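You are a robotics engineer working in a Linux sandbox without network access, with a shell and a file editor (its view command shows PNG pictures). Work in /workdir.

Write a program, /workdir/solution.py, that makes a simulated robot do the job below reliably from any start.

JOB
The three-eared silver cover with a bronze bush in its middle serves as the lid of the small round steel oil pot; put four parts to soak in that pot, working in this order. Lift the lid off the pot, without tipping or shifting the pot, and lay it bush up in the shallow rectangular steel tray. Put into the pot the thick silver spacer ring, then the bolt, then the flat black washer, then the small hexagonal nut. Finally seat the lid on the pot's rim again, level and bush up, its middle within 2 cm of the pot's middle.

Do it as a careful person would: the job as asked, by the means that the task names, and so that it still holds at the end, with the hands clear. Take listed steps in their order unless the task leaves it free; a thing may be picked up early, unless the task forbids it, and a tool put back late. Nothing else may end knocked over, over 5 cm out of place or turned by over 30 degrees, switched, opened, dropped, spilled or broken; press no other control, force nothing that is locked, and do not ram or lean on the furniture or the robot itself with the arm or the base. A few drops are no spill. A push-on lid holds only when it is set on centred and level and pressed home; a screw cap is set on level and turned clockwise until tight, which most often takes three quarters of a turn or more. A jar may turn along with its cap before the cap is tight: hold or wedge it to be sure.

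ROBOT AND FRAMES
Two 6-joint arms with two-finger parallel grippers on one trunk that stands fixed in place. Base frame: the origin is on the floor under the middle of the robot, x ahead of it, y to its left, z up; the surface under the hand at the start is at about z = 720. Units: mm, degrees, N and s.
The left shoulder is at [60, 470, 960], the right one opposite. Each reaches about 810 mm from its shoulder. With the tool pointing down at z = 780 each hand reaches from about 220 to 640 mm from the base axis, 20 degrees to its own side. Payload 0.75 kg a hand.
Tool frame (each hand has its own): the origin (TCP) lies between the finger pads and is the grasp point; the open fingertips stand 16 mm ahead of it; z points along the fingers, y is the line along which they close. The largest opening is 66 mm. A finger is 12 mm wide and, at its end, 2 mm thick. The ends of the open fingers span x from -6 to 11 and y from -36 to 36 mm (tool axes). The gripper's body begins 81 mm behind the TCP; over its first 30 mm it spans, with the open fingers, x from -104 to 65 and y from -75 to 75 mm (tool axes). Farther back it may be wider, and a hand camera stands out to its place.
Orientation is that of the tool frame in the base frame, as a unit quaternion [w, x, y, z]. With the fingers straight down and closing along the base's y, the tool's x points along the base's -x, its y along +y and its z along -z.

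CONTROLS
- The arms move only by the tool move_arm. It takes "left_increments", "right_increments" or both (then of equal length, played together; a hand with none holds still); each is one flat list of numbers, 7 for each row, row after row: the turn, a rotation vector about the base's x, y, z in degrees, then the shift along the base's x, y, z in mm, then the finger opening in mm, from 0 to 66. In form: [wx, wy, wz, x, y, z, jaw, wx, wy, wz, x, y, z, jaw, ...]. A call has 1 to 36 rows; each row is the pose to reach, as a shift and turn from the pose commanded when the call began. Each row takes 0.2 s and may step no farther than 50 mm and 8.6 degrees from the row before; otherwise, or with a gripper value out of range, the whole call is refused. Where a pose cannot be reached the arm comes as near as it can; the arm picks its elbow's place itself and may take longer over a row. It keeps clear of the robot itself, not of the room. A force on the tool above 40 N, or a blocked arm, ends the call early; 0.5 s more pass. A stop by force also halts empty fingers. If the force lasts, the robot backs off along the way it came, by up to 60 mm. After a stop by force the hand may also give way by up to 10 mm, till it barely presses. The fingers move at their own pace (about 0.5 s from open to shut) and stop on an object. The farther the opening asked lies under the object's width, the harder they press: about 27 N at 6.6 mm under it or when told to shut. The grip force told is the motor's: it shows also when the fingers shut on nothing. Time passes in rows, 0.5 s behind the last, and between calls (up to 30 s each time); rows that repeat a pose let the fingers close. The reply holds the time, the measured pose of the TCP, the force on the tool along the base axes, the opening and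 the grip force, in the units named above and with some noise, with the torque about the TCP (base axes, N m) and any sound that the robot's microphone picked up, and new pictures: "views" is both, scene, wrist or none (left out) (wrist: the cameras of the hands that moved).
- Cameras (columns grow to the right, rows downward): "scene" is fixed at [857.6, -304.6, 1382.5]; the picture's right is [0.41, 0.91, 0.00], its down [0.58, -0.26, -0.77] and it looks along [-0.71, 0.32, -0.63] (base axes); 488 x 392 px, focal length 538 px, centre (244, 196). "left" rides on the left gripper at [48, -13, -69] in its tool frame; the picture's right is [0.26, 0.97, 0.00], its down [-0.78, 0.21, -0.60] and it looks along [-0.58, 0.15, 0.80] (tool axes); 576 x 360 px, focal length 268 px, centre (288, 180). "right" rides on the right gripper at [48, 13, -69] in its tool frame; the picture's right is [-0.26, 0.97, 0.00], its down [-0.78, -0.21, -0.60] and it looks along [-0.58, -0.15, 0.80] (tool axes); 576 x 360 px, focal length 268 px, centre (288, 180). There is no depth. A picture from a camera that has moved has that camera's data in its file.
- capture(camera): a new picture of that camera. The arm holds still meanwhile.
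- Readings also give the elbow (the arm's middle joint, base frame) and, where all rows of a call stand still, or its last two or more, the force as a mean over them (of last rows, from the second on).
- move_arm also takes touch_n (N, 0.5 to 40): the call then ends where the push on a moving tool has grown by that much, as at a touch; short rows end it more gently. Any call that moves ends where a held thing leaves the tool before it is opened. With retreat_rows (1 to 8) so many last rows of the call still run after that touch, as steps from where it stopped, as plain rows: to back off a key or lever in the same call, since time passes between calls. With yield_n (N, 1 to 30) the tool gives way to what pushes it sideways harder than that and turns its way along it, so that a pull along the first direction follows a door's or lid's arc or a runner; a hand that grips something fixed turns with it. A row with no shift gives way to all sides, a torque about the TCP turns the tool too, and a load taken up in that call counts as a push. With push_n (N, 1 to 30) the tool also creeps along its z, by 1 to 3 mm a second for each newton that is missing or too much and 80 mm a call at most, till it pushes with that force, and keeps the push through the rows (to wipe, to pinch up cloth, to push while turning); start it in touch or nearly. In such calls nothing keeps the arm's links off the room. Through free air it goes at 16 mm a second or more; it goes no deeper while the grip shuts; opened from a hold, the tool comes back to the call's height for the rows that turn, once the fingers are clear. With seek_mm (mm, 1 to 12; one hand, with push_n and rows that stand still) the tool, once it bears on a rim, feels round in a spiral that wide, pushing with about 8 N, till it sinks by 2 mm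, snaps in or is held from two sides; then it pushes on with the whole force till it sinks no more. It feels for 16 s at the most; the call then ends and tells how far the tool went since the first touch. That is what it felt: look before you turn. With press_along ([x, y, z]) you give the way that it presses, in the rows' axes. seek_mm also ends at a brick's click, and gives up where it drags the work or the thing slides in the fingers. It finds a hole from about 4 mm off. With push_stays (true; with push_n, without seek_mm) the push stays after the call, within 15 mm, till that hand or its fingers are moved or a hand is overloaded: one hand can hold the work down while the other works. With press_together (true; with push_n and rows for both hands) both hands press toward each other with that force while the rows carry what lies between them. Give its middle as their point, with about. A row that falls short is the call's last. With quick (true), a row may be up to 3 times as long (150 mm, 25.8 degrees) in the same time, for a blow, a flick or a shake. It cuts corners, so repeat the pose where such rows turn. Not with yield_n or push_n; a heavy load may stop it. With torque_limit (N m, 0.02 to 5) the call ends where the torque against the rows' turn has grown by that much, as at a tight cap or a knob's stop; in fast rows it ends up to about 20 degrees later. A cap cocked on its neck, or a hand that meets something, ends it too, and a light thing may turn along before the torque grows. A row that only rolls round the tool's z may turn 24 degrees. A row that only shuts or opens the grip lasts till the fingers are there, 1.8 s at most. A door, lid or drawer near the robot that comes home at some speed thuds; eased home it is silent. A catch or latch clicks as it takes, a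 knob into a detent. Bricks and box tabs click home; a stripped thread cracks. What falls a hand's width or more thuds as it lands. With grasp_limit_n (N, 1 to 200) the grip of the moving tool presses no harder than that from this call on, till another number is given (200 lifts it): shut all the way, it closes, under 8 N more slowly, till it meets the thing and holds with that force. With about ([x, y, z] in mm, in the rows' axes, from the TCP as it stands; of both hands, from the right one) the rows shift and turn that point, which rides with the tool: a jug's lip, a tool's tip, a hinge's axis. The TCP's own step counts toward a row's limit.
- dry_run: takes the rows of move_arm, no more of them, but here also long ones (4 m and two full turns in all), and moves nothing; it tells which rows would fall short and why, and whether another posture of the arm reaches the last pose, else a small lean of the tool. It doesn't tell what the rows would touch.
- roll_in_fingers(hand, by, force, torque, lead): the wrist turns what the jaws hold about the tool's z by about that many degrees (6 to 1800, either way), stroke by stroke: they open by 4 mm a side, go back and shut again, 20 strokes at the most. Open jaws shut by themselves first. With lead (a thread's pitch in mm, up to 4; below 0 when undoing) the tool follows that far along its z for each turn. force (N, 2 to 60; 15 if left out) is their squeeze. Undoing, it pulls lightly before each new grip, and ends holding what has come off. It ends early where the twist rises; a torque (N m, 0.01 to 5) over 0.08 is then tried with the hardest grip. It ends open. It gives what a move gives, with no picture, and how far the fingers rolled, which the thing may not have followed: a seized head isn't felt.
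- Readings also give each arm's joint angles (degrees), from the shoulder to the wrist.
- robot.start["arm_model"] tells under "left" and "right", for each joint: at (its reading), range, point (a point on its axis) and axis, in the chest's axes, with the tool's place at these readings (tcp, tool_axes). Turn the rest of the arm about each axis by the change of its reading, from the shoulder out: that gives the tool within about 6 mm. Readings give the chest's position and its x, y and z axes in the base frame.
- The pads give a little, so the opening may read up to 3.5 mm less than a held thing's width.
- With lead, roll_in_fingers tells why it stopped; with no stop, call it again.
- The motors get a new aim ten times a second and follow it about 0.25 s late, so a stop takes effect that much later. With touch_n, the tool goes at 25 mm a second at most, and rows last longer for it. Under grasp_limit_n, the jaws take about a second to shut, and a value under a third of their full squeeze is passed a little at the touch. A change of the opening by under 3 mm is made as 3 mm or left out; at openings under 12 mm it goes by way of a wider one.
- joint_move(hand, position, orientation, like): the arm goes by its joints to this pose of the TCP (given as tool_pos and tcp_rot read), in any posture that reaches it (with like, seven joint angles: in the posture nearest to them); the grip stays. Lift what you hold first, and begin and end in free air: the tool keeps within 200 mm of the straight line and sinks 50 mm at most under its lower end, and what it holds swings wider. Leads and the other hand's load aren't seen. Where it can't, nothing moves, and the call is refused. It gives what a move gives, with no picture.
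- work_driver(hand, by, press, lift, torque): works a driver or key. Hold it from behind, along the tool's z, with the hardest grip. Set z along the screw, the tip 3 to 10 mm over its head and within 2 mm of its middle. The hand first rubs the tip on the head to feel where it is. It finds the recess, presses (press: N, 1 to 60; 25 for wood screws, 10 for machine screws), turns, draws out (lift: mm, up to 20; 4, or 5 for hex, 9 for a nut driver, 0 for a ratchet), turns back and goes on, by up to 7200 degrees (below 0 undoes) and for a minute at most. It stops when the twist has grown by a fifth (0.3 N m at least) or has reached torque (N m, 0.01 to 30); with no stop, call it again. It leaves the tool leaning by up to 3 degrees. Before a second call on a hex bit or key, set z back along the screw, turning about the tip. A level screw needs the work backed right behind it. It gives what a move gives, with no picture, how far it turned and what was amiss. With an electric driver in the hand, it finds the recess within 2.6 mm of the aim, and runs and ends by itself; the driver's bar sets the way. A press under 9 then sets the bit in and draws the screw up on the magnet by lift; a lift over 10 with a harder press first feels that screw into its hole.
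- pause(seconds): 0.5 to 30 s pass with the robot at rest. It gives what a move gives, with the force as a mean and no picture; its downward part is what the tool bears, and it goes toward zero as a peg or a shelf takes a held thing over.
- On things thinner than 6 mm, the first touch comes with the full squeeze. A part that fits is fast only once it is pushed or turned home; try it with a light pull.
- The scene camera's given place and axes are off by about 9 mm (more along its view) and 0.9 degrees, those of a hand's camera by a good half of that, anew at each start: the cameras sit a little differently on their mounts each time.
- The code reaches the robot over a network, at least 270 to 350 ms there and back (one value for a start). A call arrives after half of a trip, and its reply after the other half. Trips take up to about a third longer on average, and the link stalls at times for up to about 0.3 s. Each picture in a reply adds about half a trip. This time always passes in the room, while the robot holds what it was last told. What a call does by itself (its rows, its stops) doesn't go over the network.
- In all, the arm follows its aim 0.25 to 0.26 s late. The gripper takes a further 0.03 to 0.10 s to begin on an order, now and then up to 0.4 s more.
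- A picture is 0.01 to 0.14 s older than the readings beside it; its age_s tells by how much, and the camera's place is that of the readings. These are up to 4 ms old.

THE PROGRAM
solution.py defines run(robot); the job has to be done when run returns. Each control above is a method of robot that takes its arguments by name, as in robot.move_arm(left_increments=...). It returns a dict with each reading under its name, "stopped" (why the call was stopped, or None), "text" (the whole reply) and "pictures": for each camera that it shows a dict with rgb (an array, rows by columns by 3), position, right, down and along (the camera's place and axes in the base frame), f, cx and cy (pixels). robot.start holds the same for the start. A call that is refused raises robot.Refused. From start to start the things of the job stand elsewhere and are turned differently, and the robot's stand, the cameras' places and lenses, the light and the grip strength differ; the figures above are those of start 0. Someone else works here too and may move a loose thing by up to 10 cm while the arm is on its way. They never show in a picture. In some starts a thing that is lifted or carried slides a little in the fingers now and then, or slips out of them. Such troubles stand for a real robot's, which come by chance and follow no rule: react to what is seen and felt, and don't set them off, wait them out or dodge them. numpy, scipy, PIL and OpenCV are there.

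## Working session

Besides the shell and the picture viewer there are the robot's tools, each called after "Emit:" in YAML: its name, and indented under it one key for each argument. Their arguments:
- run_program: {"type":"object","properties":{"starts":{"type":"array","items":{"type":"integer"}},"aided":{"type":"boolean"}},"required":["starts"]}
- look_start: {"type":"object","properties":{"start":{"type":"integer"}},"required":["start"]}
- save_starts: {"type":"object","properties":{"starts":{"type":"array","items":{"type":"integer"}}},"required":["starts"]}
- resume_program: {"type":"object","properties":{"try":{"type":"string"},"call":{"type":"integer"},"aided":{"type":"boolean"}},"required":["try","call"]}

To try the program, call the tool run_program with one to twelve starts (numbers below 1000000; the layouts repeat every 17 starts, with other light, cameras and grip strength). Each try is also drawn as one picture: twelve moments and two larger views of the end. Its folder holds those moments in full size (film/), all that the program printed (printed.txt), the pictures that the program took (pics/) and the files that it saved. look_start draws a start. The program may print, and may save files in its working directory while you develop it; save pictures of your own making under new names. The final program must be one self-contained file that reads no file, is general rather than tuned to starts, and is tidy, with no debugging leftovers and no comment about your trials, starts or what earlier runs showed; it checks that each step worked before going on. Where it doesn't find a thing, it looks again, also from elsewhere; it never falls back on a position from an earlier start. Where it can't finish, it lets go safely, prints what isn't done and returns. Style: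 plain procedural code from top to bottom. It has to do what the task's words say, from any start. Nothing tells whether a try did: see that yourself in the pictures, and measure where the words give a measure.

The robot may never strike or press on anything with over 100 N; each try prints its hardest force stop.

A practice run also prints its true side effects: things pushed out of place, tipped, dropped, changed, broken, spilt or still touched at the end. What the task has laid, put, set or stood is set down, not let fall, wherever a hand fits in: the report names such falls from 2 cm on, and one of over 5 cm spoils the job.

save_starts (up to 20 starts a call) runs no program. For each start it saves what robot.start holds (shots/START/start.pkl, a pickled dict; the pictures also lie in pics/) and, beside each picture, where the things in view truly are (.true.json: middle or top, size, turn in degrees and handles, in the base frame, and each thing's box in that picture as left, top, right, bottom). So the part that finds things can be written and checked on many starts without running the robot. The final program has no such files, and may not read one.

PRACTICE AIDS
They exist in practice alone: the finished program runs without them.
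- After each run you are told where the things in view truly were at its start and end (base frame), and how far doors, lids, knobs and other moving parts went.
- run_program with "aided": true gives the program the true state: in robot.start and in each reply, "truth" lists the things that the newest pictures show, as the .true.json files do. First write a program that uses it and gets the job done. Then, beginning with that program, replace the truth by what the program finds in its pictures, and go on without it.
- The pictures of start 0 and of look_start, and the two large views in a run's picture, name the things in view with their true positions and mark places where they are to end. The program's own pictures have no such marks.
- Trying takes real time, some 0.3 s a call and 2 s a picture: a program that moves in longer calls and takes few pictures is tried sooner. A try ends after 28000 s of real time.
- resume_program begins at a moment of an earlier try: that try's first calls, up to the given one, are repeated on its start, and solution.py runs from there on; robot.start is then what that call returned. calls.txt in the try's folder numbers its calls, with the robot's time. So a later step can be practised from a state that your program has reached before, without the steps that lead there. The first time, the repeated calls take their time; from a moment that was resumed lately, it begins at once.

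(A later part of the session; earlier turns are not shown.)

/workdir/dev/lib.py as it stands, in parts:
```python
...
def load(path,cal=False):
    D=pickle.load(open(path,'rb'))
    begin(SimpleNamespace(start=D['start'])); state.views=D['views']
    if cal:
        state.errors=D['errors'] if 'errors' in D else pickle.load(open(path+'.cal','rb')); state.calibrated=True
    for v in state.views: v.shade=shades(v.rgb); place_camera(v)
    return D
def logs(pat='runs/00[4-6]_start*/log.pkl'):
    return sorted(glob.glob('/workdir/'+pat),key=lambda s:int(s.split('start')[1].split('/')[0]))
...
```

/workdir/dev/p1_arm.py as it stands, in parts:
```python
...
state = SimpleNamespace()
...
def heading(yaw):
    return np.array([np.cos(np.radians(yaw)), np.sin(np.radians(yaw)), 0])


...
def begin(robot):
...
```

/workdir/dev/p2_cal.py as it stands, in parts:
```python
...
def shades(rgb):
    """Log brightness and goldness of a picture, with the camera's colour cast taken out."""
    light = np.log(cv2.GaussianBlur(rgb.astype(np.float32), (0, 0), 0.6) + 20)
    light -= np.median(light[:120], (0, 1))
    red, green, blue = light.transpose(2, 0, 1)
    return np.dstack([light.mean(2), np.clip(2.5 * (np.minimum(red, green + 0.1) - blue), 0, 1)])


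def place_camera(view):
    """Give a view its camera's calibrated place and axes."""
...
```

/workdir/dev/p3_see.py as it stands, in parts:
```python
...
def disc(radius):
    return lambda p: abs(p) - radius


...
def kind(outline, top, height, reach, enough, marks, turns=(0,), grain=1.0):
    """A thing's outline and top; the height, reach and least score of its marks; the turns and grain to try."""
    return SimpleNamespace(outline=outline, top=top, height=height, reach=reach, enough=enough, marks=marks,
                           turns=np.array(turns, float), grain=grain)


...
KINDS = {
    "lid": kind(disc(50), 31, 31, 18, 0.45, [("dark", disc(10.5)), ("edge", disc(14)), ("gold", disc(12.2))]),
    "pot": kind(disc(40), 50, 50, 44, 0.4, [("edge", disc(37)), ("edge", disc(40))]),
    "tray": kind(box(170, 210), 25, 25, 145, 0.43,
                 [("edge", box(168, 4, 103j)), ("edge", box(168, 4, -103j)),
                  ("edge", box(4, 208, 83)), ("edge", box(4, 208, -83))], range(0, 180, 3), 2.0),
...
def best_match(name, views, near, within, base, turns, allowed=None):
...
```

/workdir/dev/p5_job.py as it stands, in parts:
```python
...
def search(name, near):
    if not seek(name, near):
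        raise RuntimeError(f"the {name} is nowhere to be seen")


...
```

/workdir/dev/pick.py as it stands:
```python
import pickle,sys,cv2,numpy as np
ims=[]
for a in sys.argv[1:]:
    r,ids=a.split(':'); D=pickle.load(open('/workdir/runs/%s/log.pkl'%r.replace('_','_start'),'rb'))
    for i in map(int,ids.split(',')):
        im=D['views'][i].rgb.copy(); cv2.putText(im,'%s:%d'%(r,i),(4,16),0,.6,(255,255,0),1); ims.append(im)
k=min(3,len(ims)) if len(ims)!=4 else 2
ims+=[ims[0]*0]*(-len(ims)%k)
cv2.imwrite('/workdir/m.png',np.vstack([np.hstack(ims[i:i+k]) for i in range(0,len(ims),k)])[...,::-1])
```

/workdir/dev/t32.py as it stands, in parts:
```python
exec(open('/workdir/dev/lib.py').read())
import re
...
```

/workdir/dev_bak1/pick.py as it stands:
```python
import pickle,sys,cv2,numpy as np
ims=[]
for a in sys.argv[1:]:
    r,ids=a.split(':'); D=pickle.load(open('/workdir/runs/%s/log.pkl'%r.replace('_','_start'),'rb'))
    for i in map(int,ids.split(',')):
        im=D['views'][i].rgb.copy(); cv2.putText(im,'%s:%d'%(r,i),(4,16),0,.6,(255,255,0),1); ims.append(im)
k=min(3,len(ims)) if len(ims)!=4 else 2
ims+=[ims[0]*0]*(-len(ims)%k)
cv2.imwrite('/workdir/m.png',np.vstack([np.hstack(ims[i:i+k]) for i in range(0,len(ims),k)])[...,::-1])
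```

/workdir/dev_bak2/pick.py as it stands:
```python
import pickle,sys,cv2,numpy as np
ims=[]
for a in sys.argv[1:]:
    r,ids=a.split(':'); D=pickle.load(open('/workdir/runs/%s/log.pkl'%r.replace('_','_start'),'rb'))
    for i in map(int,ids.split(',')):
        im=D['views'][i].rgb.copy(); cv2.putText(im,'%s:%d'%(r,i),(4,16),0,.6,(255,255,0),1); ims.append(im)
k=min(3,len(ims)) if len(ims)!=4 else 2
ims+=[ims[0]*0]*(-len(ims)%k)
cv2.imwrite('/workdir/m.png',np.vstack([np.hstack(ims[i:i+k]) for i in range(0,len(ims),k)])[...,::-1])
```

Emit:
run_program:
  starts: [69,86,63,59,47,38,41,61]
  aided: true

```text
start 69: the program ran to its end; ended at 518 s after 242 calls; force stops 0; side effects: none; picture: runs/018_start69/film.png
truly, at the start (base frame, mm): bearing end cover middle [402.0, 0.0, 780.0], turned -90.0 degrees; steel drip tray top [328.0, 231.0, 723.0], turned -79.0 degrees; steel spacer middle [365.0, -167.0, 728.0], turned -29.0 degrees; assembly oil pot middle [402.0, 0.0, 745.0], turned -90.0 degrees; bolt middle [472.0, -226.0, 729.0], turned 64.0 degrees; black steel washer middle [251.0, -107.0, 721.0], turned 11.0 degrees; nut middle [270.0, -3.0, 724.0], turned 90.0 degrees; bronze bush middle [402.0, 0.0, 791.0], slid to 0.0 (shut 0.0, open 11.0); gauge power key middle [628.0, -380.0, 855.0], slid to -0.0 (shut 0.0, open 2.0); black clamp lever middle [580.0, -21.0, 794.0], turned to 0.0 degrees (shut 0.0, open 90.0); gauge lifting lever middle [645.0, -424.0, 858.0], turned to -0.0 degrees (shut 0.0, open 60.0); gauge plunger middle [640.0, -380.0, 801.0], slid to -0.0 (shut 0.0, open 37.0); steel drip tray middle [328.0, 231.0, 732.0], turned -79.0 degrees; red air valve middle [596.0, 120.0, 794.0], turned to 90.0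 degrees (shut 0.0, open 90.0); bolts drawer middle [386.0, -320.0, 597.0], slid to 0.0 (shut 0.0, open 360.0)
truly, at the end (base frame, mm): bearing end cover middle [403.0, -3.0, 780.0], turned -89.0 degrees; steel drip tray top [328.0, 231.0, 723.0], turned -79.0 degrees; assembly oil pot middle [402.0, 0.0, 745.0], turned -90.0 degrees; steel drip tray middle [328.0, 231.0, 732.0], turned -79.0 degrees; gauge power key middle [628.0, -380.0, 855.0], slid to -0.0 (shut 0.0, open 2.0); gauge lifting lever middle [645.0, -424.0, 858.0], turned to -0.0 degrees (shut 0.0, open 60.0); gauge plunger middle [640.0, -380.0, 801.0], slid to -0.0 (shut 0.0, open 37.0); blue parts tray middle [562.0, 440.0, 729.0], turned -90.0 degrees; red air valve middle [596.0, 120.0, 794.0], turned to 90.0 degrees (shut 0.0, open 90.0); bronze bush middle [403.0, -3.0, 791.0], slid to 0.0 (shut 0.0, open 11.0); bolts drawer middle [386.0, -320.0, 597.0], slid to 0.0 (shut 0.0, open 360.0); black clamp lever middle [580.0, -21.0, 794.0], turned to 0.0 degrees (shut 0.0, open 90.0)
truly, parts that move: bronze bush slides from 0 (shut) to 11 (open) mm: 0 at the start, 0 to 0 on the way, 0 at the end; gauge power key slides from 0 (shut) to 2 (open) mm: -0 at the start, -0 to -0 on the way, -0 at the end; black clamp lever turns from 0 (shut) to 90 (open) degrees: 0 at the start, 0 to 0 on the way, 0 at the end; gauge lifting lever turns from 0 (shut) to 60 (open) degrees: -0 at the start, -0 to -0 on the way, -0 at the end; gauge plunger slides from 0 (shut) to 37 (open) mm: -0 at the start, -0 to -0 on the way, -0 at the end; red air valve turns from 0 (shut) to 90 (open) degrees: 90 at the start, 90 to 90 on the way, 90 at the end; bolts drawer slides from 0 (shut) to 360 (open) mm: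 0 at the start, 0 to 0 on the way, 0 at the end; plugs drawer slides from 0 (shut) to 360 (open) mm: 0 at the start, 0 to 0 on the way, 0 at the end
The four parts are in the pot and the lid is back on it.

start 86: the program ran to its end; ended at 573 s after 249 calls; force stops 0; side effects: none; picture: runs/018_start86/film.png
truly, at the start (base frame, mm): bearing end cover middle [402.0, 0.0, 780.0], turned -90.0 degrees; steel drip tray top [328.0, 231.0, 723.0], turned -79.0 degrees; steel spacer middle [365.0, -167.0, 728.0], turned -29.0 degrees; assembly oil pot middle [402.0, 0.0, 745.0], turned -90.0 degrees; bolt middle [472.0, -226.0, 729.0], turned 64.0 degrees; black steel washer middle [251.0, -107.0, 721.0], turned 11.0 degrees; nut middle [270.0, -3.0, 724.0], turned 90.0 degrees; bronze bush middle [402.0, 0.0, 791.0], slid to 0.0 (shut 0.0, open 11.0); steel drip tray middle [328.0, 231.0, 732.0], turned -79.0 degrees; red air valve middle [596.0, 120.0, 794.0], turned to 90.0 degrees (shut 0.0, open 90.0); black clamp lever middle [580.0, -21.0, 794.0], turned to 0.0 degrees (shut 0.0, open 90.0); gauge power key middle [628.0, -380.0, 855.0], slid to -0.0 (shut 0.0, open 2.0)
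truly, at the end (base frame, mm): bearing end cover middle [402.0, 2.0, 780.0], turned -89.0 degrees; steel drip tray top [328.0, 231.0, 723.0], turned -79.0 degrees; assembly oil pot middle [402.0, 0.0, 745.0], turned -90.0 degrees; steel drip tray middle [328.0, 231.0, 732.0], turned -79.0 degrees; taper roller bearing middle [512.0, 320.0, 735.0], turned 0.0 degrees; gauge power key middle [628.0, -380.0, 855.0], slid to -0.0 (shut 0.0, open 2.0); gauge lifting lever middle [645.0, -424.0, 858.0], turned to -0.0 degrees (shut 0.0, open 60.0); gauge plunger middle [640.0, -380.0, 801.0], slid to -0.0 (shut 0.0, open 37.0); blue parts tray middle [562.0, 440.0, 729.0], turned -90.0 degrees; bearing outer ring middle [607.0, 318.0, 732.0], turned -90.0 degrees; bronze bush middle [402.0, 2.0, 791.0], slid to 0.0 (shut 0.0, open 11.0); red air valve middle [596.0, 120.0, 794.0], turned to 90.0 degrees (shut 0.0, open 90.0); black clamp lever middle [580.0, -21.0, 794.0], turned to 0.0 degrees (shut 0.0, open 90.0)
truly, parts that move: bronze bush slides from 0 (shut) to 11 (open) mm: 0 at the start, 0 to 0 on the way, 0 at the end; red air valve turns from 0 (shut) to 90 (open) degrees: 90 at the start, 90 to 90 on the way, 90 at the end; black clamp lever turns from 0 (shut) to 90 (open) degrees: 0 at the start, 0 to 0 on the way, 0 at the end; gauge power key slides from 0 (shut) to 2 (open) mm: -0 at the start, -0 to -0 on the way, -0 at the end; plugs drawer slides from 0 (shut) to 360 (open) mm: 0 at the start, 0 to 0 on the way, 0 at the end; bolts drawer slides from 0 (shut) to 360 (open) mm: 0 at the start, 0 to 0 on the way, 0 at the end; gauge lifting lever turns from 0 (shut) to 60 (open) degrees: -0 at the start, -0 to -0 on the way, -0 at the end; gauge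 plunger slides from 0 (shut) to 37 (open) mm: -0 at the start, -0 to -0 on the way, -0 at the end
The four parts are in the pot and the lid is back on it.

start 63: the program ran to its end; ended at 637 s after 274 calls; force stops 0; side effects: none; picture: runs/018_start63/film.png
truly, at the start (base frame, mm): bearing end cover middle [400.0, -50.0, 780.0], turned -90.0 degrees; steel drip tray top [320.0, 248.0, 723.0], turned 173.0 degrees; steel spacer middle [529.0, -179.0, 728.0], turned 159.0 degrees; assembly oil pot middle [400.0, -50.0, 745.0], turned -90.0 degrees; bolt middle [283.0, -133.0, 729.0], turned -47.0 degrees; black steel washer middle [255.0, -244.0, 721.0], turned -4.0 degrees; nut middle [334.0, -131.0, 724.0], turned -124.0 degrees; bronze bush middle [400.0, -50.0, 791.0], slid to 0.0 (shut 0.0, open 11.0); red air valve middle [596.0, 70.0, 794.0], turned to 90.0 degrees (shut 0.0, open 90.0); steel drip tray middle [320.0, 248.0, 732.0], turned 173.0 degrees; black clamp lever middle [580.0, -71.0, 794.0], turned to 0.0 degrees (shut 0.0, open 90.0); taper roller bearing middle [510.0, 270.0, 735.0], turned 0.0 degrees; gauge power key middle [628.0, -430.0, 855.0], slid to -0.0 (shut 0.0, open 2.0); taper roller bearing middle [510.0, 350.0, 735.0], turned -30.0 degrees; bearing outer ring middle [605.0, 268.0, 732.0], turned -90.0 degrees; gauge plunger middle [640.0, -430.0, 801.0], slid to -0.0 (shut 0.0, open 37.0)
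truly, at the end (base frame, mm): bearing end cover middle [403.0, -47.0, 780.0], turned -95.0 degrees; steel drip tray top [320.0, 248.0, 723.0], turned 173.0 degrees; assembly oil pot middle [400.0, -50.0, 745.0], turned -90.0 degrees; bolt middle [399.0, -45.0, 747.0], turned 20.0 degrees; nut middle [397.0, -54.0, 749.0], turned -107.0 degrees; steel drip tray middle [320.0, 248.0, 732.0], turned 173.0 degrees; taper roller bearing middle [510.0, 350.0, 735.0], turned -30.0 degrees; taper roller bearing middle [510.0, 270.0, 735.0], turned 0.0 degrees; taper roller bearing middle [510.0, 430.0, 735.0], turned -60.0 degrees; gauge power key middle [628.0, -430.0, 855.0], slid to -0.0 (shut 0.0, open 2.0); bronze bush middle [403.0, -47.0, 791.0], slid to 0.0 (shut 0.0, open 11.0); blue parts tray middle [560.0, 390.0, 729.0], turned -90.0 degrees; taper roller bearing middle [510.0, 510.0, 735.0], turned -90.0 degrees; gauge lifting lever middle [645.0, -474.0, 858.0], turned to -0.0 degrees (shut 0.0, open 60.0); bearing outer ring middle [605.0, 348.0, 732.0], turned -90.0 degrees; gauge plunger middle [640.0, -430.0, 801.0], slid to -0.0 (shut 0.0, open 37.0)
truly, parts that move: bronze bush slides from 0 (shut) to 11 (open) mm: 0 at the start, 0 to 0 on the way, 0 at the end; red air valve turns from 0 (shut) to 90 (open) degrees: 90 at the start, 90 to 90 on the way, 90 at the end; black clamp lever turns from 0 (shut) to 90 (open) degrees: 0 at the start, 0 to 0 on the way, 0 at the end; gauge power key slides from 0 (shut) to 2 (open) mm: -0 at the start, -0 to -0 on the way, -0 at the end; gauge plunger slides from 0 (shut) to 37 (open) mm: -0 at the start, -0 to -0 on the way, -0 at the end; bolts drawer slides from 0 (shut) to 360 (open) mm: 0 at the start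, 0 to 0 on the way, 0 at the end; plugs drawer slides from 0 (shut) to 360 (open) mm: 0 at the start, 0 to 0 on the way, 0 at the end; gauge lifting lever turns from 0 (shut) to 60 (open) degrees: -0 at the start, -0 to -0 on the way, -0 at the end
The four parts are in the pot and the lid is back on it.

start 59: the program ran to its end; ended at 541 s after 242 calls; force stops 0; side effects: none; picture: runs/018_start59/film.png
truly, at the start (base frame, mm): bearing end cover middle [334.0, 50.0, 780.0], turned -90.0 degrees; steel drip tray top [274.0, 230.0, 723.0], turned -90.0 degrees; steel spacer middle [315.0, -75.0, 728.0], turned -30.0 degrees; assembly oil pot middle [334.0, 50.0, 745.0], turned -90.0 degrees; bolt middle [365.0, -169.0, 729.0], turned 144.0 degrees; black steel washer middle [267.0, 45.0, 721.0], turned -82.0 degrees; nut middle [256.0, 112.0, 724.0], turned -119.0 degrees; bronze bush middle [334.0, 50.0, 791.0], slid to 0.0 (shut 0.0, open 11.0); black clamp lever middle [530.0, 29.0, 794.0], turned to 0.0 degrees (shut 0.0, open 90.0); steel drip tray middle [274.0, 230.0, 732.0], turned -90.0 degrees; gauge power key middle [578.0, -330.0, 855.0], slid to -0.0 (shut 0.0, open 2.0); red air valve middle [546.0, 170.0, 794.0], turned to 90.0 degrees (shut 0.0, open 90.0); gauge plunger middle [590.0, -330.0, 801.0], slid to -0.0 (shut 0.0, open 37.0); taper roller bearing middle [444.0, 370.0, 735.0], turned 0.0 degrees
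truly, at the end (base frame, mm): bearing end cover middle [339.0, 49.0, 780.0], turned -90.0 degrees; steel drip tray top [274.0, 230.0, 723.0], turned -90.0 degrees; assembly oil pot middle [335.0, 49.0, 745.0], turned -90.0 degrees; gauge power key middle [578.0, -330.0, 855.0], slid to -0.0 (shut 0.0, open 2.0); steel drip tray middle [274.0, 230.0, 732.0], turned -90.0 degrees; gauge lifting lever middle [595.0, -374.0, 858.0], turned to -0.0 degrees (shut 0.0, open 60.0); gauge plunger middle [590.0, -330.0, 801.0], slid to -0.0 (shut 0.0, open 37.0); red air valve middle [546.0, 170.0, 794.0], turned to 90.0 degrees (shut 0.0, open 90.0); bronze bush middle [339.0, 49.0, 791.0], slid to 0.0 (shut 0.0, open 11.0); black clamp lever middle [530.0, 29.0, 794.0], turned to 0.0 degrees (shut 0.0, open 90.0)
truly, parts that move: bronze bush slides from 0 (shut) to 11 (open) mm: 0 at the start, 0 to 0 on the way, 0 at the end; black clamp lever turns from 0 (shut) to 90 (open) degrees: 0 at the start, 0 to 0 on the way, 0 at the end; gauge power key slides from 0 (shut) to 2 (open) mm: -0 at the start, -0 to -0 on the way, -0 at the end; red air valve turns from 0 (shut) to 90 (open) degrees: 90 at the start, 90 to 90 on the way, 90 at the end; gauge plunger slides from 0 (shut) to 37 (open) mm: -0 at the start, -0 to -0 on the way, -0 at the end; gauge lifting lever turns from 0 (shut) to 60 (open) degrees: -0 at the start, -0 to -0 on the way, -0 at the end; bolts drawer slides from 0 (shut) to 360 (open) mm: 0 at the start, 0 to 0 on the way, 0 at the end
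The four parts are in the pot and the lid is back on it.

start 47: the program ran to its end; ended at 530 s after 250 calls; force stops 0; side effects: none; picture: runs/018_start47/film.png
truly, at the start (base frame, mm): bearing end cover middle [529.0, 34.0, 780.0], turned -135.0 degrees; steel drip tray top [558.0, 227.0, 723.0], turned 56.0 degrees; steel spacer middle [407.0, -95.0, 728.0], turned -144.0 degrees; assembly oil pot middle [529.0, 34.0, 745.0], turned -135.0 degrees; bolt middle [342.0, -153.0, 729.0], turned -102.0 degrees; black steel washer middle [411.0, 15.0, 721.0], turned -48.0 degrees; nut middle [450.0, 129.0, 724.0], turned -81.0 degrees; gauge power key middle [423.0, -324.0, 855.0], slid to -0.0 (shut 0.0, open 2.0); gauge lifting lever middle [404.0, -367.0, 858.0], turned to -0.0 degrees (shut 0.0, open 60.0); gauge plunger middle [431.0, -332.0, 801.0], slid to -0.0 (shut 0.0, open 37.0); bronze bush middle [529.0, 34.0, 791.0], slid to 0.0 (shut 0.0, open 11.0); black clamp lever middle [643.0, -36.0, 794.0], turned to 0.0 degrees (shut 0.0, open 90.0); bolts drawer middle [294.0, -110.0, 597.0], slid to 0.0 (shut 0.0, open 360.0); steel drip tray middle [558.0, 227.0, 732.0], turned 56.0 degrees
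truly, at the end (base frame, mm): bearing end cover middle [536.0, 30.0, 780.0], turned -135.0 degrees; steel drip tray top [558.0, 227.0, 723.0], turned 56.0 degrees; assembly oil pot middle [529.0, 34.0, 745.0], turned -135.0 degrees; bolt middle [534.0, 33.0, 747.0], turned -57.0 degrees; gauge lifting lever middle [404.0, -367.0, 858.0], turned to -0.0 degrees (shut 0.0, open 60.0); gauge power key middle [423.0, -324.0, 855.0], slid to -0.0 (shut 0.0, open 2.0); gauge plunger middle [431.0, -332.0, 801.0], slid to -0.0 (shut 0.0, open 37.0); press ram middle [233.0, -658.0, 926.0], slid to 0.0 (shut 0.0, open 45.0); steel drip tray middle [558.0, 227.0, 732.0], turned 56.0 degrees; bronze bush middle [536.0, 30.0, 791.0], slid to 0.0 (shut 0.0, open 11.0); red degreaser wick tin middle [615.0, -516.0, 744.0], turned -135.0 degrees
truly, parts that move: gauge power key slides from 0 (shut) to 2 (open) mm: -0 at the start, -0 to -0 on the way, -0 at the end; gauge lifting lever turns from 0 (shut) to 60 (open) degrees: -0 at the start, -0 to -0 on the way, -0 at the end; gauge plunger slides from 0 (shut) to 37 (open) mm: -0 at the start, -0 to -0 on the way, -0 at the end; bronze bush slides from 0 (shut) to 11 (open) mm: 0 at the start, 0 to 0 on the way, 0 at the end; black clamp lever turns from 0 (shut) to 90 (open) degrees: 0 at the start, 0 to 0 on the way, 0 at the end; bolts drawer slides from 0 (shut) to 360 (open) mm: 0 at the start, 0 to 0 on the way, 0 at the end; red air valve turns from 0 (shut) to 90 (open) degrees: 90 at the start, 90 to 90 on the way, 90 at the end; plugs drawer slides from 0 (shut) to 360 (open) mm: 0 at the start, 0 to 0 on the way, 0 at the end
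The four parts are in the pot and the lid is back on it.

start 38: the program ran to its end; ended at 579 s after 258 calls; force stops 0; side effects: none; picture: runs/018_start38/film.png
truly, at the start (base frame, mm): bearing end cover middle [400.0, -86.0, 780.0], turned -90.0 degrees; steel drip tray top [288.0, 150.0, 723.0], turned -55.0 degrees; steel spacer middle [369.0, -196.0, 728.0], turned 71.0 degrees; assembly oil pot middle [400.0, -86.0, 745.0], turned -90.0 degrees; bolt middle [249.0, -168.0, 729.0], turned -143.0 degrees; black steel washer middle [326.0, -128.0, 721.0], turned 158.0 degrees; nut middle [313.0, -186.0, 724.0], turned -35.0 degrees; bronze bush middle [400.0, -86.0, 791.0], slid to 0.0 (shut 0.0, open 11.0); red air valve middle [546.0, 70.0, 794.0], turned to 90.0 degrees (shut 0.0, open 90.0); steel drip tray middle [288.0, 150.0, 732.0], turned -55.0 degrees; black clamp lever middle [530.0, -71.0, 794.0], turned to 0.0 degrees (shut 0.0, open 90.0); gauge power key middle [578.0, -430.0, 855.0], slid to -0.0 (shut 0.0, open 2.0); gauge lifting lever middle [595.0, -474.0, 858.0], turned to -0.0 degrees (shut 0.0, open 60.0); gauge plunger middle [590.0, -430.0, 801.0], slid to -0.0 (shut 0.0, open 37.0); taper roller bearing middle [510.0, 234.0, 735.0], turned 0.0 degrees; taper roller bearing middle [510.0, 314.0, 735.0], turned -30.0 degrees
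truly, at the end (base frame, mm): bearing end cover middle [400.0, -84.0, 780.0], turned -88.0 degrees; steel drip tray top [288.0, 150.0, 723.0], turned -55.0 degrees; assembly oil pot middle [400.0, -86.0, 745.0], turned -90.0 degrees; bolt middle [404.0, -83.0, 747.0], turned -100.0 degrees; black steel washer middle [404.0, -84.0, 751.0], turned -165.0 degrees; nut middle [403.0, -86.0, 756.0], turned -30.0 degrees; gauge power key middle [578.0, -430.0, 855.0], slid to -0.0 (shut 0.0, open 2.0); taper roller bearing middle [510.0, 314.0, 735.0], turned -30.0 degrees; bronze bush middle [400.0, -84.0, 791.0], slid to 0.0 (shut 0.0, open 11.0); steel drip tray middle [288.0, 150.0, 732.0], turned -55.0 degrees; taper roller bearing middle [510.0, 394.0, 735.0], turned -60.0 degrees; gauge lifting lever middle [595.0, -474.0, 858.0], turned to -0.0 degrees (shut 0.0, open 60.0); taper roller bearing middle [510.0, 234.0, 735.0], turned 0.0 degrees; gauge plunger middle [590.0, -430.0, 801.0], slid to -0.0 (shut 0.0, open 37.0); taper roller bearing middle [510.0, 474.0, 735.0], turned -90.0 degrees; blue parts tray middle [560.0, 354.0, 729.0], turned -90.0 degrees
truly, parts that move: bronze bush slides from 0 (shut) to 11 (open) mm: 0 at the start, 0 to 0 on the way, 0 at the end; red air valve turns from 0 (shut) to 90 (open) degrees: 90 at the start, 90 to 90 on the way, 90 at the end; black clamp lever turns from 0 (shut) to 90 (open) degrees: 0 at the start, 0 to 0 on the way, 0 at the end; gauge power key slides from 0 (shut) to 2 (open) mm: -0 at the start, -0 to -0 on the way, -0 at the end; gauge lifting lever turns from 0 (shut) to 60 (open) degrees: -0 at the start, -0 to -0 on the way, -0 at the end; gauge plunger slides from 0 (shut) to 37 (open) mm: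 -0 at the start, -0 to -0 on the way, -0 at the end; plugs drawer slides from 0 (shut) to 360 (open) mm: 0 at the start, 0 to 0 on the way, 0 at the end; bolts drawer slides from 0 (shut) to 360 (open) mm: 0 at the start, 0 to 0 on the way, 0 at the end
The four parts are in the pot and the lid is back on it.

start 41: the program ran to its end; ended at 518 s after 238 calls; force stops 0; side effects: none; picture: runs/018_start41/film.png
truly, at the start (base frame, mm): bearing end cover middle [328.0, 0.0, 780.0], turned -90.0 degrees; steel drip tray top [261.0, 190.0, 723.0], turned 3.0 degrees; steel spacer middle [402.0, -217.0, 728.0], turned -142.0 degrees; assembly oil pot middle [328.0, 0.0, 745.0], turned -90.0 degrees; bolt middle [233.0, -226.0, 729.0], turned -119.0 degrees; black steel washer middle [290.0, -188.0, 721.0], turned -60.0 degrees; nut middle [266.0, -97.0, 724.0], turned 9.0 degrees; bronze bush middle [328.0, 0.0, 791.0], slid to 0.0 (shut 0.0, open 11.0); black clamp lever middle [530.0, -21.0, 794.0], turned to 0.0 degrees (shut 0.0, open 90.0); gauge power key middle [578.0, -380.0, 855.0], slid to -0.0 (shut 0.0, open 2.0); red air valve middle [546.0, 120.0, 794.0], turned to 90.0 degrees (shut 0.0, open 90.0); steel drip tray middle [261.0, 190.0, 732.0], turned 3.0 degrees; gauge lifting lever middle [595.0, -424.0, 858.0], turned to -0.0 degrees (shut 0.0, open 60.0); gauge plunger middle [590.0, -380.0, 801.0], slid to -0.0 (shut 0.0, open 37.0); taper roller bearing middle [438.0, 320.0, 735.0], turned 0.0 degrees
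truly, at the end (base frame, mm): bearing end cover middle [331.0, -3.0, 780.0], turned -90.0 degrees; steel drip tray top [261.0, 190.0, 723.0], turned 3.0 degrees; assembly oil pot middle [328.0, 0.0, 745.0], turned -90.0 degrees; gauge power key middle [578.0, -380.0, 855.0], slid to -0.0 (shut 0.0, open 2.0); steel drip tray middle [261.0, 190.0, 732.0], turned 3.0 degrees; gauge lifting lever middle [595.0, -424.0, 858.0], turned to -0.0 degrees (shut 0.0, open 60.0); gauge plunger middle [590.0, -380.0, 801.0], slid to -0.0 (shut 0.0, open 37.0); red air valve middle [546.0, 120.0, 794.0], turned to 90.0 degrees (shut 0.0, open 90.0); bronze bush middle [331.0, -3.0, 791.0], slid to 0.0 (shut 0.0, open 11.0); black clamp lever middle [530.0, -21.0, 794.0], turned to 0.0 degrees (shut 0.0, open 90.0)
truly, parts that move: bronze bush slides from 0 (shut) to 11 (open) mm: 0 at the start, 0 to 0 on the way, 0 at the end; black clamp lever turns from 0 (shut) to 90 (open) degrees: 0 at the start, 0 to 0 on the way, 0 at the end; gauge power key slides from 0 (shut) to 2 (open) mm: -0 at the start, -0 to -0 on the way, -0 at the end; red air valve turns from 0 (shut) to 90 (open) degrees: 90 at the start, 90 to 90 on the way, 90 at the end; gauge lifting lever turns from 0 (shut) to 60 (open) degrees: -0 at the start, -0 to -0 on the way, -0 at the end; gauge plunger slides from 0 (shut) to 37 (open) mm: -0 at the start, -0 to -0 on the way, -0 at the end; bolts drawer slides from 0 (shut) to 360 (open) mm: 0 at the start, 0 to 0 on the way, 0 at the end; plugs drawer slides from 0 (shut) to 360 (open) mm: 0 at the start, 0 to 0 on the way, 0 at the end
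The four parts are in the pot and the lid is back on it.

start 61: the program ran to its end; ended at 631 s after 284 calls; force stops 0; side effects: none; picture: runs/018_start61/film.png
truly, at the start (base frame, mm): bearing end cover middle [490.0, 50.0, 780.0], turned -90.0 degrees; steel drip tray top [419.0, 252.0, 723.0], turned -88.0 degrees; steel spacer middle [357.0, -92.0, 728.0], turned 5.0 degrees; assembly oil pot middle [490.0, 50.0, 745.0], turned -90.0 degrees; bolt middle [412.0, -280.0, 729.0], turned 12.0 degrees; black steel washer middle [354.0, -2.0, 721.0], turned 162.0 degrees; nut middle [387.0, 76.0, 724.0], turned -100.0 degrees; bronze bush middle [490.0, 50.0, 791.0], slid to 0.0 (shut 0.0, open 11.0); steel drip tray middle [419.0, 252.0, 732.0], turned -88.0 degrees; red air valve middle [696.0, 170.0, 794.0], turned to 90.0 degrees (shut 0.0, open 90.0)
truly, at the end (base frame, mm): bearing end cover middle [507.0, 75.0, 780.0], turned -90.0 degrees; steel drip tray top [419.0, 252.0, 723.0], turned -88.0 degrees; assembly oil pot middle [505.0, 76.0, 745.0], turned -93.0 degrees; steel drip tray middle [419.0, 252.0, 732.0], turned -88.0 degrees; bronze bush middle [507.0, 75.0, 791.0], slid to 0.0 (shut 0.0, open 11.0); gauge power key middle [728.0, -330.0, 855.0], slid to -0.0 (shut 0.0, open 2.0); bolts drawer middle [486.0, -270.0, 597.0], slid to 0.0 (shut 0.0, open 360.0); gauge lifting lever middle [745.0, -375.0, 858.0], turned to -0.0 degrees (shut 0.0, open 60.0); red air valve middle [696.0, 170.0, 794.0], turned to 90.0 degrees (shut 0.0, open 90.0)
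truly, parts that move: bronze bush slides from 0 (shut) to 11 (open) mm: 0 at the start, 0 to 0 on the way, 0 at the end; red air valve turns from 0 (shut) to 90 (open) degrees: 90 at the start, 90 to 90 on the way, 90 at the end; plugs drawer slides from 0 (shut) to 360 (open) mm: 0 at the start, 0 to 0 on the way, 0 at the end; bolts drawer slides from 0 (shut) to 360 (open) mm: 0 at the start, 0 to 0 on the way, 0 at the end; gauge power key slides from 0 (shut) to 2 (open) mm: -0 at the start, -0 to -0 on the way, -0 at the end; black clamp lever turns from 0 (shut) to 90 (open) degrees: 0 at the start, 0 to 0 on the way, 0 at the end; gauge plunger slides from 0 (shut) to 37 (open) mm: -0 at the start, -0 to -0 on the way, -0 at the end; gauge lifting lever turns from 0 (shut) to 60 (open) degrees: -0 at the start, -0 to -0 on the way, -0 at the end
The four parts are in the pot and the lid is back on it.
```

```bash
cd /workdir; python3 dev/audit.py 018; grep -n "oil pot" runs/018_start61/trace.txt | cut -c1-200
```

```text
38    lid off 2 dz 0 tilt 0 | s r1 z732 fall 22 | b r5 z747 fall 3 | w r4 z751 fall 1 | n r3 z756 fall 0 | slips 0 t 572.7 
      189 427.5 close_in right nut [ 317.2 -188.1  719.5   85.     0.     0. ] -> None 
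      189 427.5 take right nut [ 317.2 -188.1  719.5   85.     0.     0. ] -> False 
41    lid off 4 dz 0 tilt 0 | s r1 z732 fall 22 | b r3 z747 fall 2 | w r4 z751 fall 0 | n r3 z756 fall 0 | slips 0 t 512.8 
47    lid off 8 dz 0 tilt 0 | s r6 z732 fall 24 | b r5 z747 fall 4 | w r27 z735 fall 20 | n r10 z748 fall 8 | slips 0 t 524.6 
      114 264.3    MOVED bolt [357.0, -57.0, 729.0] yaw -102.0 tilt 0 from [342.0, -153.0, 729.0], hand 61 away
      115 266.5 close_in right bolt [ 348.8 -154.4  720.4   78.     9.     0. ] -> None 
      115 266.5 take right bolt [ 348.8 -154.4  719.7   78.     9.     0. ] -> False 
59    lid off 4 dz 0 tilt 0 | s r4 z732 fall 20 | b r5 z747 fall 2 | w r7 z747 fall 6 | n r30 z732 fall 24 | slips 0 t 534.4 
61    lid off 2 dz 0 tilt 0 | s r7 z732 fall 25 | b r5 z747 fall 12 | w r21 z741 fall 11 | n r21 z746 fall 8 | slips 0 t 625.5 
      124 287.9    MOVED assembly oil pot [503.0, 75.0, 745.0] yaw -95.0 tilt 0 from [491.0, 50.0, 745.0], hand 64 away
      126 296.1 lower_into_pot right bolt [483.3  52.6 739.1  50.   27.    0. ] -> False 
63    lid off 4 dz 0 tilt 0 | s r0 z732 fall 19 | b r5 z747 fall 1 | w r19 z741 fall 10 | n r5 z749 fall 4 | slips 1 t 629.8 
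      222 495.8    MOVED bearing end cover [342.0, 199.0, 734.0] yaw -107.0 tilt 0 from [323.0, 248.0, 746.0], hand 140 away
      222 495.8 STOP stopped in row 16 (left hand): the held thing left the tool; the commanded pose is now the measured one
69    lid off 3 dz 0 tilt 0 | s r0 z732 fall 17 | b r3 z746 fall 4 | w r22 z735 fall 16 | n r31 z732 fall 25 | slips 0 t 512.3 
86    lid off 2 dz 0 tilt 0 | s r1 z732 fall 19 | b r6 z747 fall 5 | w r25 z734 fall 17 | n r28 z736 fall 18 | slips 0 t 566.6 
114:124 287.9    MOVED assembly oil pot [503.0, 75.0, 745.0] yaw -95.0 tilt 0 from [491.0, 50.0, 745.0], hand 64 away
```

```bash
cd /workdir && sed -n 105,140p runs/018_start61/trace.txt | cut -c1-190; echo; grep -n -B6 -A12 "close_in right nut.*None" runs/018_start38/trace.txt | cut -c1-170
```

```text
117 277.3 find bolt [1] [ 405.8 -278.8  717.6] 30 717.6 -> bolt[ 407.4 -278.4  717.6] y14 s0.53 
119 280.4 look right close_in view 37
119 280.4 close_in right bolt [ 405.8 -278.8  719.6   15.     6.     0. ] -> [ 407.  -277.9  719.6   13.5    6.     0. ] 
120 283.2 lower right [ 407.  -277.9  719.6   13.5    6.     0. ] -> 1.8 miss [ 0.2 -1.2  1.8] w 21.3 F [-13.  -8.  12.]
122 286.1 set_jaw right 0 -> None miss [0.1 0.1 1.9] w 8.4 F [-0. -0. -0.]
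123 286.1    truth bolt [412.0, -280.0, 742.0] yaw 12.0 tilt 0 
123 287.9 rise right 15 -> None miss [-0.7  1.2 -1.9] w 8.4 F [ 11.   7. -11.]
123 287.9 take right bolt [ 405.8 -278.8  719.1   15.     6.     0. ] -> True 
124 287.9    MOVED steel spacer [508.0, 72.0, 732.0] yaw 21.0 tilt 0 from [496.0, 48.0, 732.0], hand 77 away
124 287.9    MOVED assembly oil pot [503.0, 75.0, 745.0] yaw -95.0 tilt 0 from [491.0, 50.0, 745.0], hand 64 away
124 287.9    truth bolt [490.0, 45.0, 787.0] yaw 48.0 tilt 48 
125 294.8    truth bolt [491.0, 47.0, 787.0] yaw 48.0 tilt 48 
125 296.1 carry right bolt [483.3  52.6 739.1  50.   27.    0. ] -> True miss [ 0.4 -1.4 -2.5] w 8.1 F [-16. -21.   3.]
126 296.1 look right lower_into_pot view 38
126 296.1 find pot [1] [483.3  52.6 717.6] 25 717.6 -> pot[496.5  77.6 717.6] y0 s0.25 
126 296.1 lower_into_pot right bolt [483.3  52.6 739.1  50.   27.    0. ] -> False 
127 296.1    truth bolt [491.0, 47.0, 801.0] yaw 48.0 tilt 48 
127 298.6 rise right 15 -> None miss [-0.3  0.3 -0.7] w 8.1 F [ 0. -0. -9.]
128 298.6    truth bolt [412.0, -280.0, 793.0] yaw 12.0 tilt 28 
128 305.1 carry right bolt [ 407.1 -277.8  721.5   13.4    6.     0.1] -> True miss [0.9 1.5 2.5] w 8.1 F [12.  8. -8.]
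129 305.1    truth bolt [412.0, -281.0, 732.0] yaw 12.0 tilt 7 
129 309.0 lower right [ 407.1 -277.8  728.5   13.4    6.     0.1] -> 2.8 miss [1.2 0.1 2.8] w 8.4 F [-3. -2.  9.]
130 310.5 lower right [ 407.1 -277.8  727.5   13.4    6.     0.1] -> 3.4 miss [1.3 0.1 3.4] w 8.4 F [-11.  -8.   8.]
131 310.5    truth bolt [413.0, -281.0, 729.0] yaw 12.0 tilt 3 
131 312.1 lower right [ 407.1 -277.8  723.7   13.4    6.     0.1] -> 4.3 miss [2.1 0.5 4.3] w 8.4 F [-8. -6. 10.]
132 312.1    truth bolt [415.0, -279.0, 729.0] yaw 11.0 tilt 3 
132 313.9 lower right [ 407.1 -277.8  719.9   13.4    6.     0.1] -> 7.3 miss [4.4 1.6 7.3] w 8.4 F [-1. -1. 15.]
132 313.9 feel_down right [ 407.1 -277.8  708.5   13.4    6.     0.1] -> True miss [4.4 1.6 7.3] w 8.4 F [-1. -1. 15.]
132 313.9 set_down right bolt [ 407.1 -277.8  721.5   13.4    6.     0.1] -> True 
134 315.0    truth bolt [416.0, -279.0, 729.0] yaw 11.0 tilt 0 
134 316.7 set_jaw right 22 -> None miss [4.4 2.3 7.5] w 22.5 F [ 1.  1. -2.]
135 319.7 rise right 50 -> None miss [0.6 0.8 0.2] w 22.5 F [ 3.  2. -8.]
135 319.7 put_back -> [ 411.5 -276.2  717.6] 
138 328.5 look left look_round view 39
140 332.4 look left look_round view 40
140 332.4 find pot [2] [483.3  52.6 717.6] 12 717.6 -> None 

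191-182 409.6 find pot [2] [405.  -88.3 718. ] 12 718.0 -> pot[405.2 -88.2 718. ] y0 s0.73 
192-183 409.6 allowed right [ 317.2 -188.1  719.5   85.     0.     0. ] -> True 
193-184 409.6 allowed right [405.2 -88.2 739.5  90.    0.    0. ] -> True 
194-187 424.8 look right close_in view 50
195-187 424.8 find nut [1] [ 317.2 -188.1  718. ] 30 718.0 -> nut[ 317.1 -188.3  718. ] y25 s0.75 
196-189 427.5 look right close_in view 51
197:189 427.5 close_in right nut [ 317.2 -188.1  719.5   85.     0.     0. ] -> None 
198-189 427.5 take right nut [ 317.2 -188.1  719.5   85.     0.     0. ] -> False 
199-191 430.4 set_jaw right 32 -> None miss [ 0.4 -1.2 -0.6] w 31.9 F [ 0.  1. -3.]
200-192 433.2 rise right 50 -> None miss [0.3 0.6 0.5] w 31.9 F [ -1.  -0. -11.]
201-194 437.9 look right look_round view 52
202-196 441.6 look right look_round view 53
203-198 446.7 look right look_round view 54
204-198 446.7 find nut [3] [ 317.2 -188.1  718. ] 130 718.0  -> nut[ 318. -188.  718.] y28 s0.77 
205-198 446.7 seek nut [ 317.2 -188.1  718. ] -> True 
206-199 446.7 allowed right [ 318.  -188.   719.5   87.5    0.     0. ] -> True 
207-200 446.7 allowed right [405.2 -88.2 739.5  90.    0.    0. ] -> True 
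208-204 463.6 look right close_in view 55
209-204 463.6 find nut [1] [ 318. -188.  718.] 30 718.0 -> nut[ 316.9 -188.1  718. ] y25 s0.76 
```

```bash
cd /workdir && python3 - <<'E'
import glob,re,numpy as np
V=lambda s:np.array(s.split(),float)
for f in sorted(glob.glob('/workdir/runs/01[3-8]_start*/trace.txt')):
    if '016' in f or '014' in f: continue
    L=open(f).read().split('\n'); ev=[]; last=None
    for i,l in enumerate(L):
        m=re.search(r'at_best_height.*-> lid\[(.*?)\]',l)
        if m: base=V(m[1])[2]; ev.append('see %.1f'%base)
        m=re.search(r'(lower|feel_down) \w+ \[(.*?)\] .*miss \[(.*?)\]',l)
        if m and m[1]=='lower': last=V(m[2])[2]+V(m[3])[2]; lz=V(m[2])[2]
        m=re.search(r'set_jaw \w+ 0 .*miss \[(.*?)\] w ([\d.]+)',l)
        if m and float(m[2])>48: hang=lz+V(m[1])[2]-base; ev.append('hang %.1f w%s'%(hang,m[2]))
        if re.search(r'set_down \w+ lid',l): ev.append('touch %.1f'%(last-hang))
        if 'left the tool' in l and 'hang' in ev[-1]: ev.append('SLIP')
    print(f.split('/')[-2][2:].replace('_start',':'),' | '.join(ev))
E
```

```text
3:17 see 767.0 | hang 11.8 w49.6
3:21 see 767.4 | hang 14.8 w49.6 | touch 721.8 | see 721.6 | hang 15.3 w49.6 | touch 767.1 | see 767.3
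3:28 see 771.8 | hang 14.5 w50.0 | touch 772.2
3:30 see 769.6 | hang 12.7 w53.2 | touch 724.9 | see 725.5 | hang 13.4 w53.2 | SLIP | see 725.3 | hang 12.6 w53.1 | touch 770.7 | see 770.4
5:19 see 766.5 | hang 10.9 w53.3 | touch 720.3 | see 721.2 | hang 11.3 w53.3 | touch 767.1 | see 766.9
5:22 see 772.2 | hang 12.4 w51.0 | touch 726.6 | see 726.9 | hang 13.5 w50.4 | touch 772.0 | see 772.4
5:23 see 771.4 | hang 13.1 w50.8 | touch 723.6 | see 724.4 | hang 12.8 w49.6 | touch 772.0 | see 771.4
5:24 see 767.6 | hang 12.6 w49.7 | touch 724.2 | see 722.4 | hang 12.1 w53.5 | touch 768.1 | see 767.8
5:25 see 769.4 | hang 12.9 w51.9 | touch 722.6 | see 723.0 | hang 11.6 w53.1 | touch 769.1 | see 769.4
5:26 see 770.6 | hang 13.4 w50.2 | touch 722.5 | see 724.7 | hang 14.3 w49.5 | touch 772.2 | see 770.6
5:27 see 767.0 | hang 12.6 w53.4 | touch 719.4 | see 721.2 | hang 12.6 w53.4 | touch 767.0 | see 767.5
5:29 see 768.5 | hang 12.9 w49.8 | touch 722.7 | see 722.8 | hang 14.0 w49.5 | touch 768.7 | see 768.9
7:48 see 766.7 | hang 13.3 w49.4 | touch 721.7 | see 720.9 | hang 13.2 w53.4 | SLIP | see 720.3 | hang 13.9 w53.4 | touch 764.6 | see 767.3
7:49 see 767.1 | hang 12.8 w53.3 | touch 720.8 | see 721.1 | hang 11.9 w53.3 | touch 767.1 | see 767.3
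7:50 see 769.4 | hang 15.0 w53.4 | touch 725.1 | see 726.4 | hang 14.7 w51.0 | touch 770.6 | see 768.8
7:51 see 768.0 | hang 11.5 w49.6 | touch 722.9 | see 724.0 | hang 13.4 w49.6 | touch 767.4 | see 766.8
7:52 see 768.7 | hang 13.9 w53.0 | touch 720.3 | see 721.5 | hang 12.7 w53.0 | touch 767.3 | see 769.1
7:54 see 768.1 | hang 12.6 w50.3 | touch 722.2 | see 722.8 | hang 12.6 w49.6 | touch 768.0 | see 768.6
7:62 see 772.4 | hang 14.5 w49.5 | touch 724.9 | see 725.3 | hang 14.5 w49.5 | touch 772.4 | see 772.6
8:38 see 768.0 | hang 15.1 w49.6 | touch 723.2 | see 723.2 | hang 15.1 w49.6 | touch 768.2 | see 768.8
8:41 see 768.5 | hang 11.4 w53.6 | touch 722.9 | see 723.5 | hang 11.0 w53.6 | touch 768.7 | see 768.4
8:47 see 768.2 | hang 13.7 w53.4 | touch 722.8 | see 725.0 | hang 13.7 w53.4 | touch 770.1 | see 769.2
8:59 see 769.7 | hang 12.9 w53.5 | touch 723.1 | see 724.8 | hang 11.5 w53.5 | touch 771.3 | see 769.6
8:61 see 767.6 | hang 12.9 w53.1 | touch 720.9 | see 721.7 | hang 12.1 w53.1 | touch 767.9 | see 769.6
8:63 see 769.6 | hang 13.8 w49.5 | touch 723.1 | see 723.1 | hang 13.5 w49.5 | SLIP | see 723.7 | hang 12.9 w49.7 | touch 769.7 | see 769.6
8:69 see 769.9 | hang 14.9 w53.4 | touch 720.0 | see 722.2 | hang 12.8 w53.4 | touch 768.9 | see 770.1
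8:86 see 769.2 | hang 15.1 w53.2 | touch 722.2 | see 723.6 | hang 10.9 w53.2 | touch 769.2 | see 769.2
```

```bash
cd /workdir && cat > dev/t33.py <<'E'
exec(open('/workdir/dev/lib.py').read())
import re,collections
S=collections.defaultdict(list)
for p in logs('runs/01[578]_start*/log.pkl'):
    D=pickle.load(open(p,'rb')); state.calibrated=True; begin(SimpleNamespace(start=D['start'])); state.errors=D['errors']; state.calibrated=True
    L=open(p.replace('log.pkl','trace.txt')).read().split('\n'); s=p.split('start')[1].split('/')[0]
    for i,l in enumerate(L):
        m=re.search(r'find (\w+) \[1\].* 30 [\d.]+ -> \w+\[(.*?)\] y([-\d]+) s([\d.]+)',l)
        if not m: continue
        n=[re.search(r'close_in view (\d+)',k) for k in L[i+1:i+3]]; n=[k for k in n if k]
        if not n: continue
        v=D['views'][int(n[0][1])]; v.shade=shades(v.rgb); place_camera(v)
        pl=np.array(m[2].split(),float)
        b=best_match(m[1],[v],pl,2,pl[2],[float(m[3])])
        S[m[1]].append((round(b.score/KINDS[m[1]].enough,2),round(float(m[4])/KINDS[m[1]].enough,2),s,int(n[0][1])))
for k,v in S.items():
    print(k,len(v),'second',sorted(v)[:5],'\n     first',sorted(x[1] for x in v)[:6])
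E
python3 dev/t33.py | sed 's/np.float[0-9]*//g'; python3 dev/pick.py 018_38:50,51 018_61:38
```

```text
lid 48 second [((1.22), 1.29, '41', 21), ((1.35), 1.27, '59', 21), ((1.35), 1.4, '23', 21), ((1.37), 1.2, '24', 21), ((1.38), 1.47, '25', 21)] 
     first [1.2, 1.24, 1.24, 1.27, 1.27, 1.29]
spacer 23 second [((0.99), 0.98, '29', 30), ((1.0), 1.02, '51', 30), ((1.0), 1.04, '38', 30), ((1.01), 1.18, '23', 30), ((1.02), 1.05, '69', 30)] 
     first [0.98, 1.02, 1.04, 1.04, 1.05, 1.07]
bolt 25 second [((1.03), 1.2, '69', 37), ((1.05), 1.17, '52', 37), ((1.08), 1.24, '61', 50), ((1.11), 1.24, '19', 37), ((1.13), 1.34, '24', 41)] 
     first [1.17, 1.2, 1.24, 1.24, 1.29, 1.29]
washer 25 second [((0.0), 1.42, '50', 44), ((1.21), 1.22, '50', 49), ((1.21), 1.22, '62', 44), ((1.23), 1.31, '69', 44), ((1.26), 1.38, '52', 49)] 
     first [1.22, 1.22, 1.29, 1.31, 1.33, 1.33]
nut 24 second [((0.48), 1.34, '38', 51), ((0.59), 1.32, '52', 63), ((0.72), 1.36, '38', 56), ((0.84), 1.32, '69', 51), ((0.96), 1.32, '54', 51)] 
     first [1.29, 1.29, 1.32, 1.32, 1.32, 1.34]
```

View /workdir/m.png

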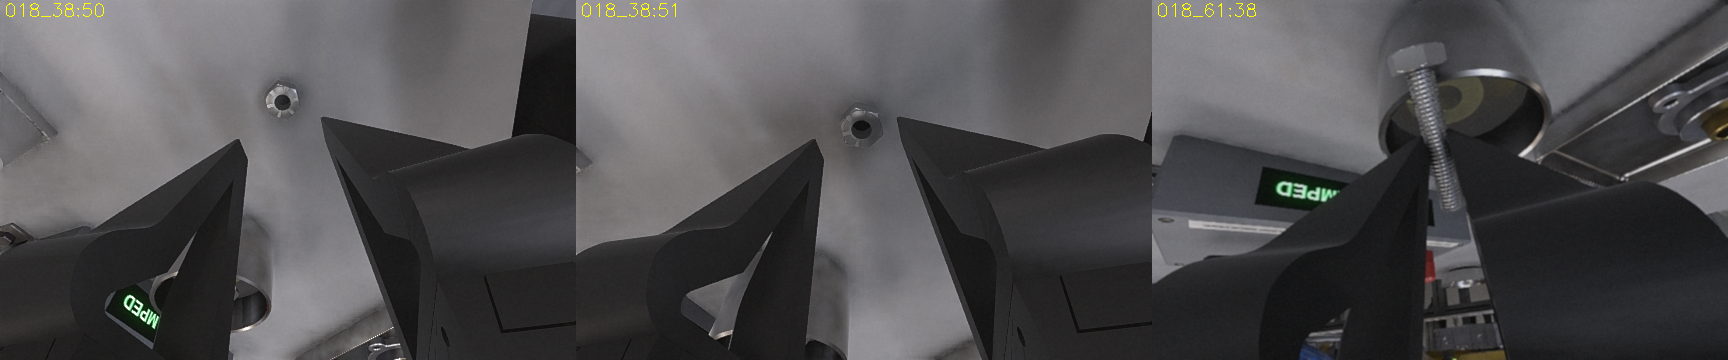

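```bash
cd /workdir && cat > dev/t34.py <<'E'
exec(open('/workdir/dev/lib.py').read())
import re,collections
S=collections.defaultdict(list)
KINDS['hole']=kind(disc(9.5),8,7,22,1,[("dark",disc(4.2))])
KINDS['edge']=kind(disc(9.5),8,7,22,1,[("dark",disc(4.2)),("edge",disc(8.5)),("plain",disc(17))])
for p in logs('runs/01[578]_start*/log.pkl'):
    D=pickle.load(open(p,'rb')); state.calibrated=True; begin(SimpleNamespace(start=D['start'])); state.errors=D['errors']; state.calibrated=True
    L=open(p.replace('log.pkl','trace.txt')).read().split('\n'); s=p.split('start')[1].split('/')[0]
    for i,l in enumerate(L):
        m=re.search(r'find (nut) \[1\].* 30 [\d.]+ -> \w+\[(.*?)\] y([-\d]+) s([\d.]+)',l)
        if not m: continue
        n=[re.search(r'close_in view (\d+)',k) for k in L[i+1:i+3]]; n=[k for k in n if k]
        if not n: continue
        v=D['views'][int(n[0][1])]; v.shade=shades(v.rgb); place_camera(v)
        pl=np.array(m[2].split(),float)
        for k in ('nut','hole','edge'):
            b=best_match(k,[v],pl,2,pl[2],[float(m[3])])
            nul=max(best_match(k,[v],pl+d*heading(a),2,pl[2],[float(m[3])]).score for d in (8,20) for a in range(0,360,60))
            S[k].append((b.score,nul,np.hypot(*(b.place-pl)[:2])))
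for k,v in S.items():
    v=np.array(v); print(k,'true',np.sort(v[:,0])[:5],'null',np.sort(v[:,1])[-4:],'shift',v[:,2].mean(),v[:,2].max())
E
python3 dev/t34.py
```

```text
nut true [0.27 0.33 0.4  0.47 0.54] null [0.31 0.31 0.31 0.35] shift 0.4811011389623428 1.3755466244091654
hole true [0.87 0.88 0.88 0.89 0.89] null [0.52 0.55 0.56 0.63] shift 0.4089245127107996 1.431722973181871
edge true [0.6  0.62 0.64 0.64 0.64] null [0.39 0.39 0.4  0.41] shift 0.40402730269171916 1.015334595915243
```

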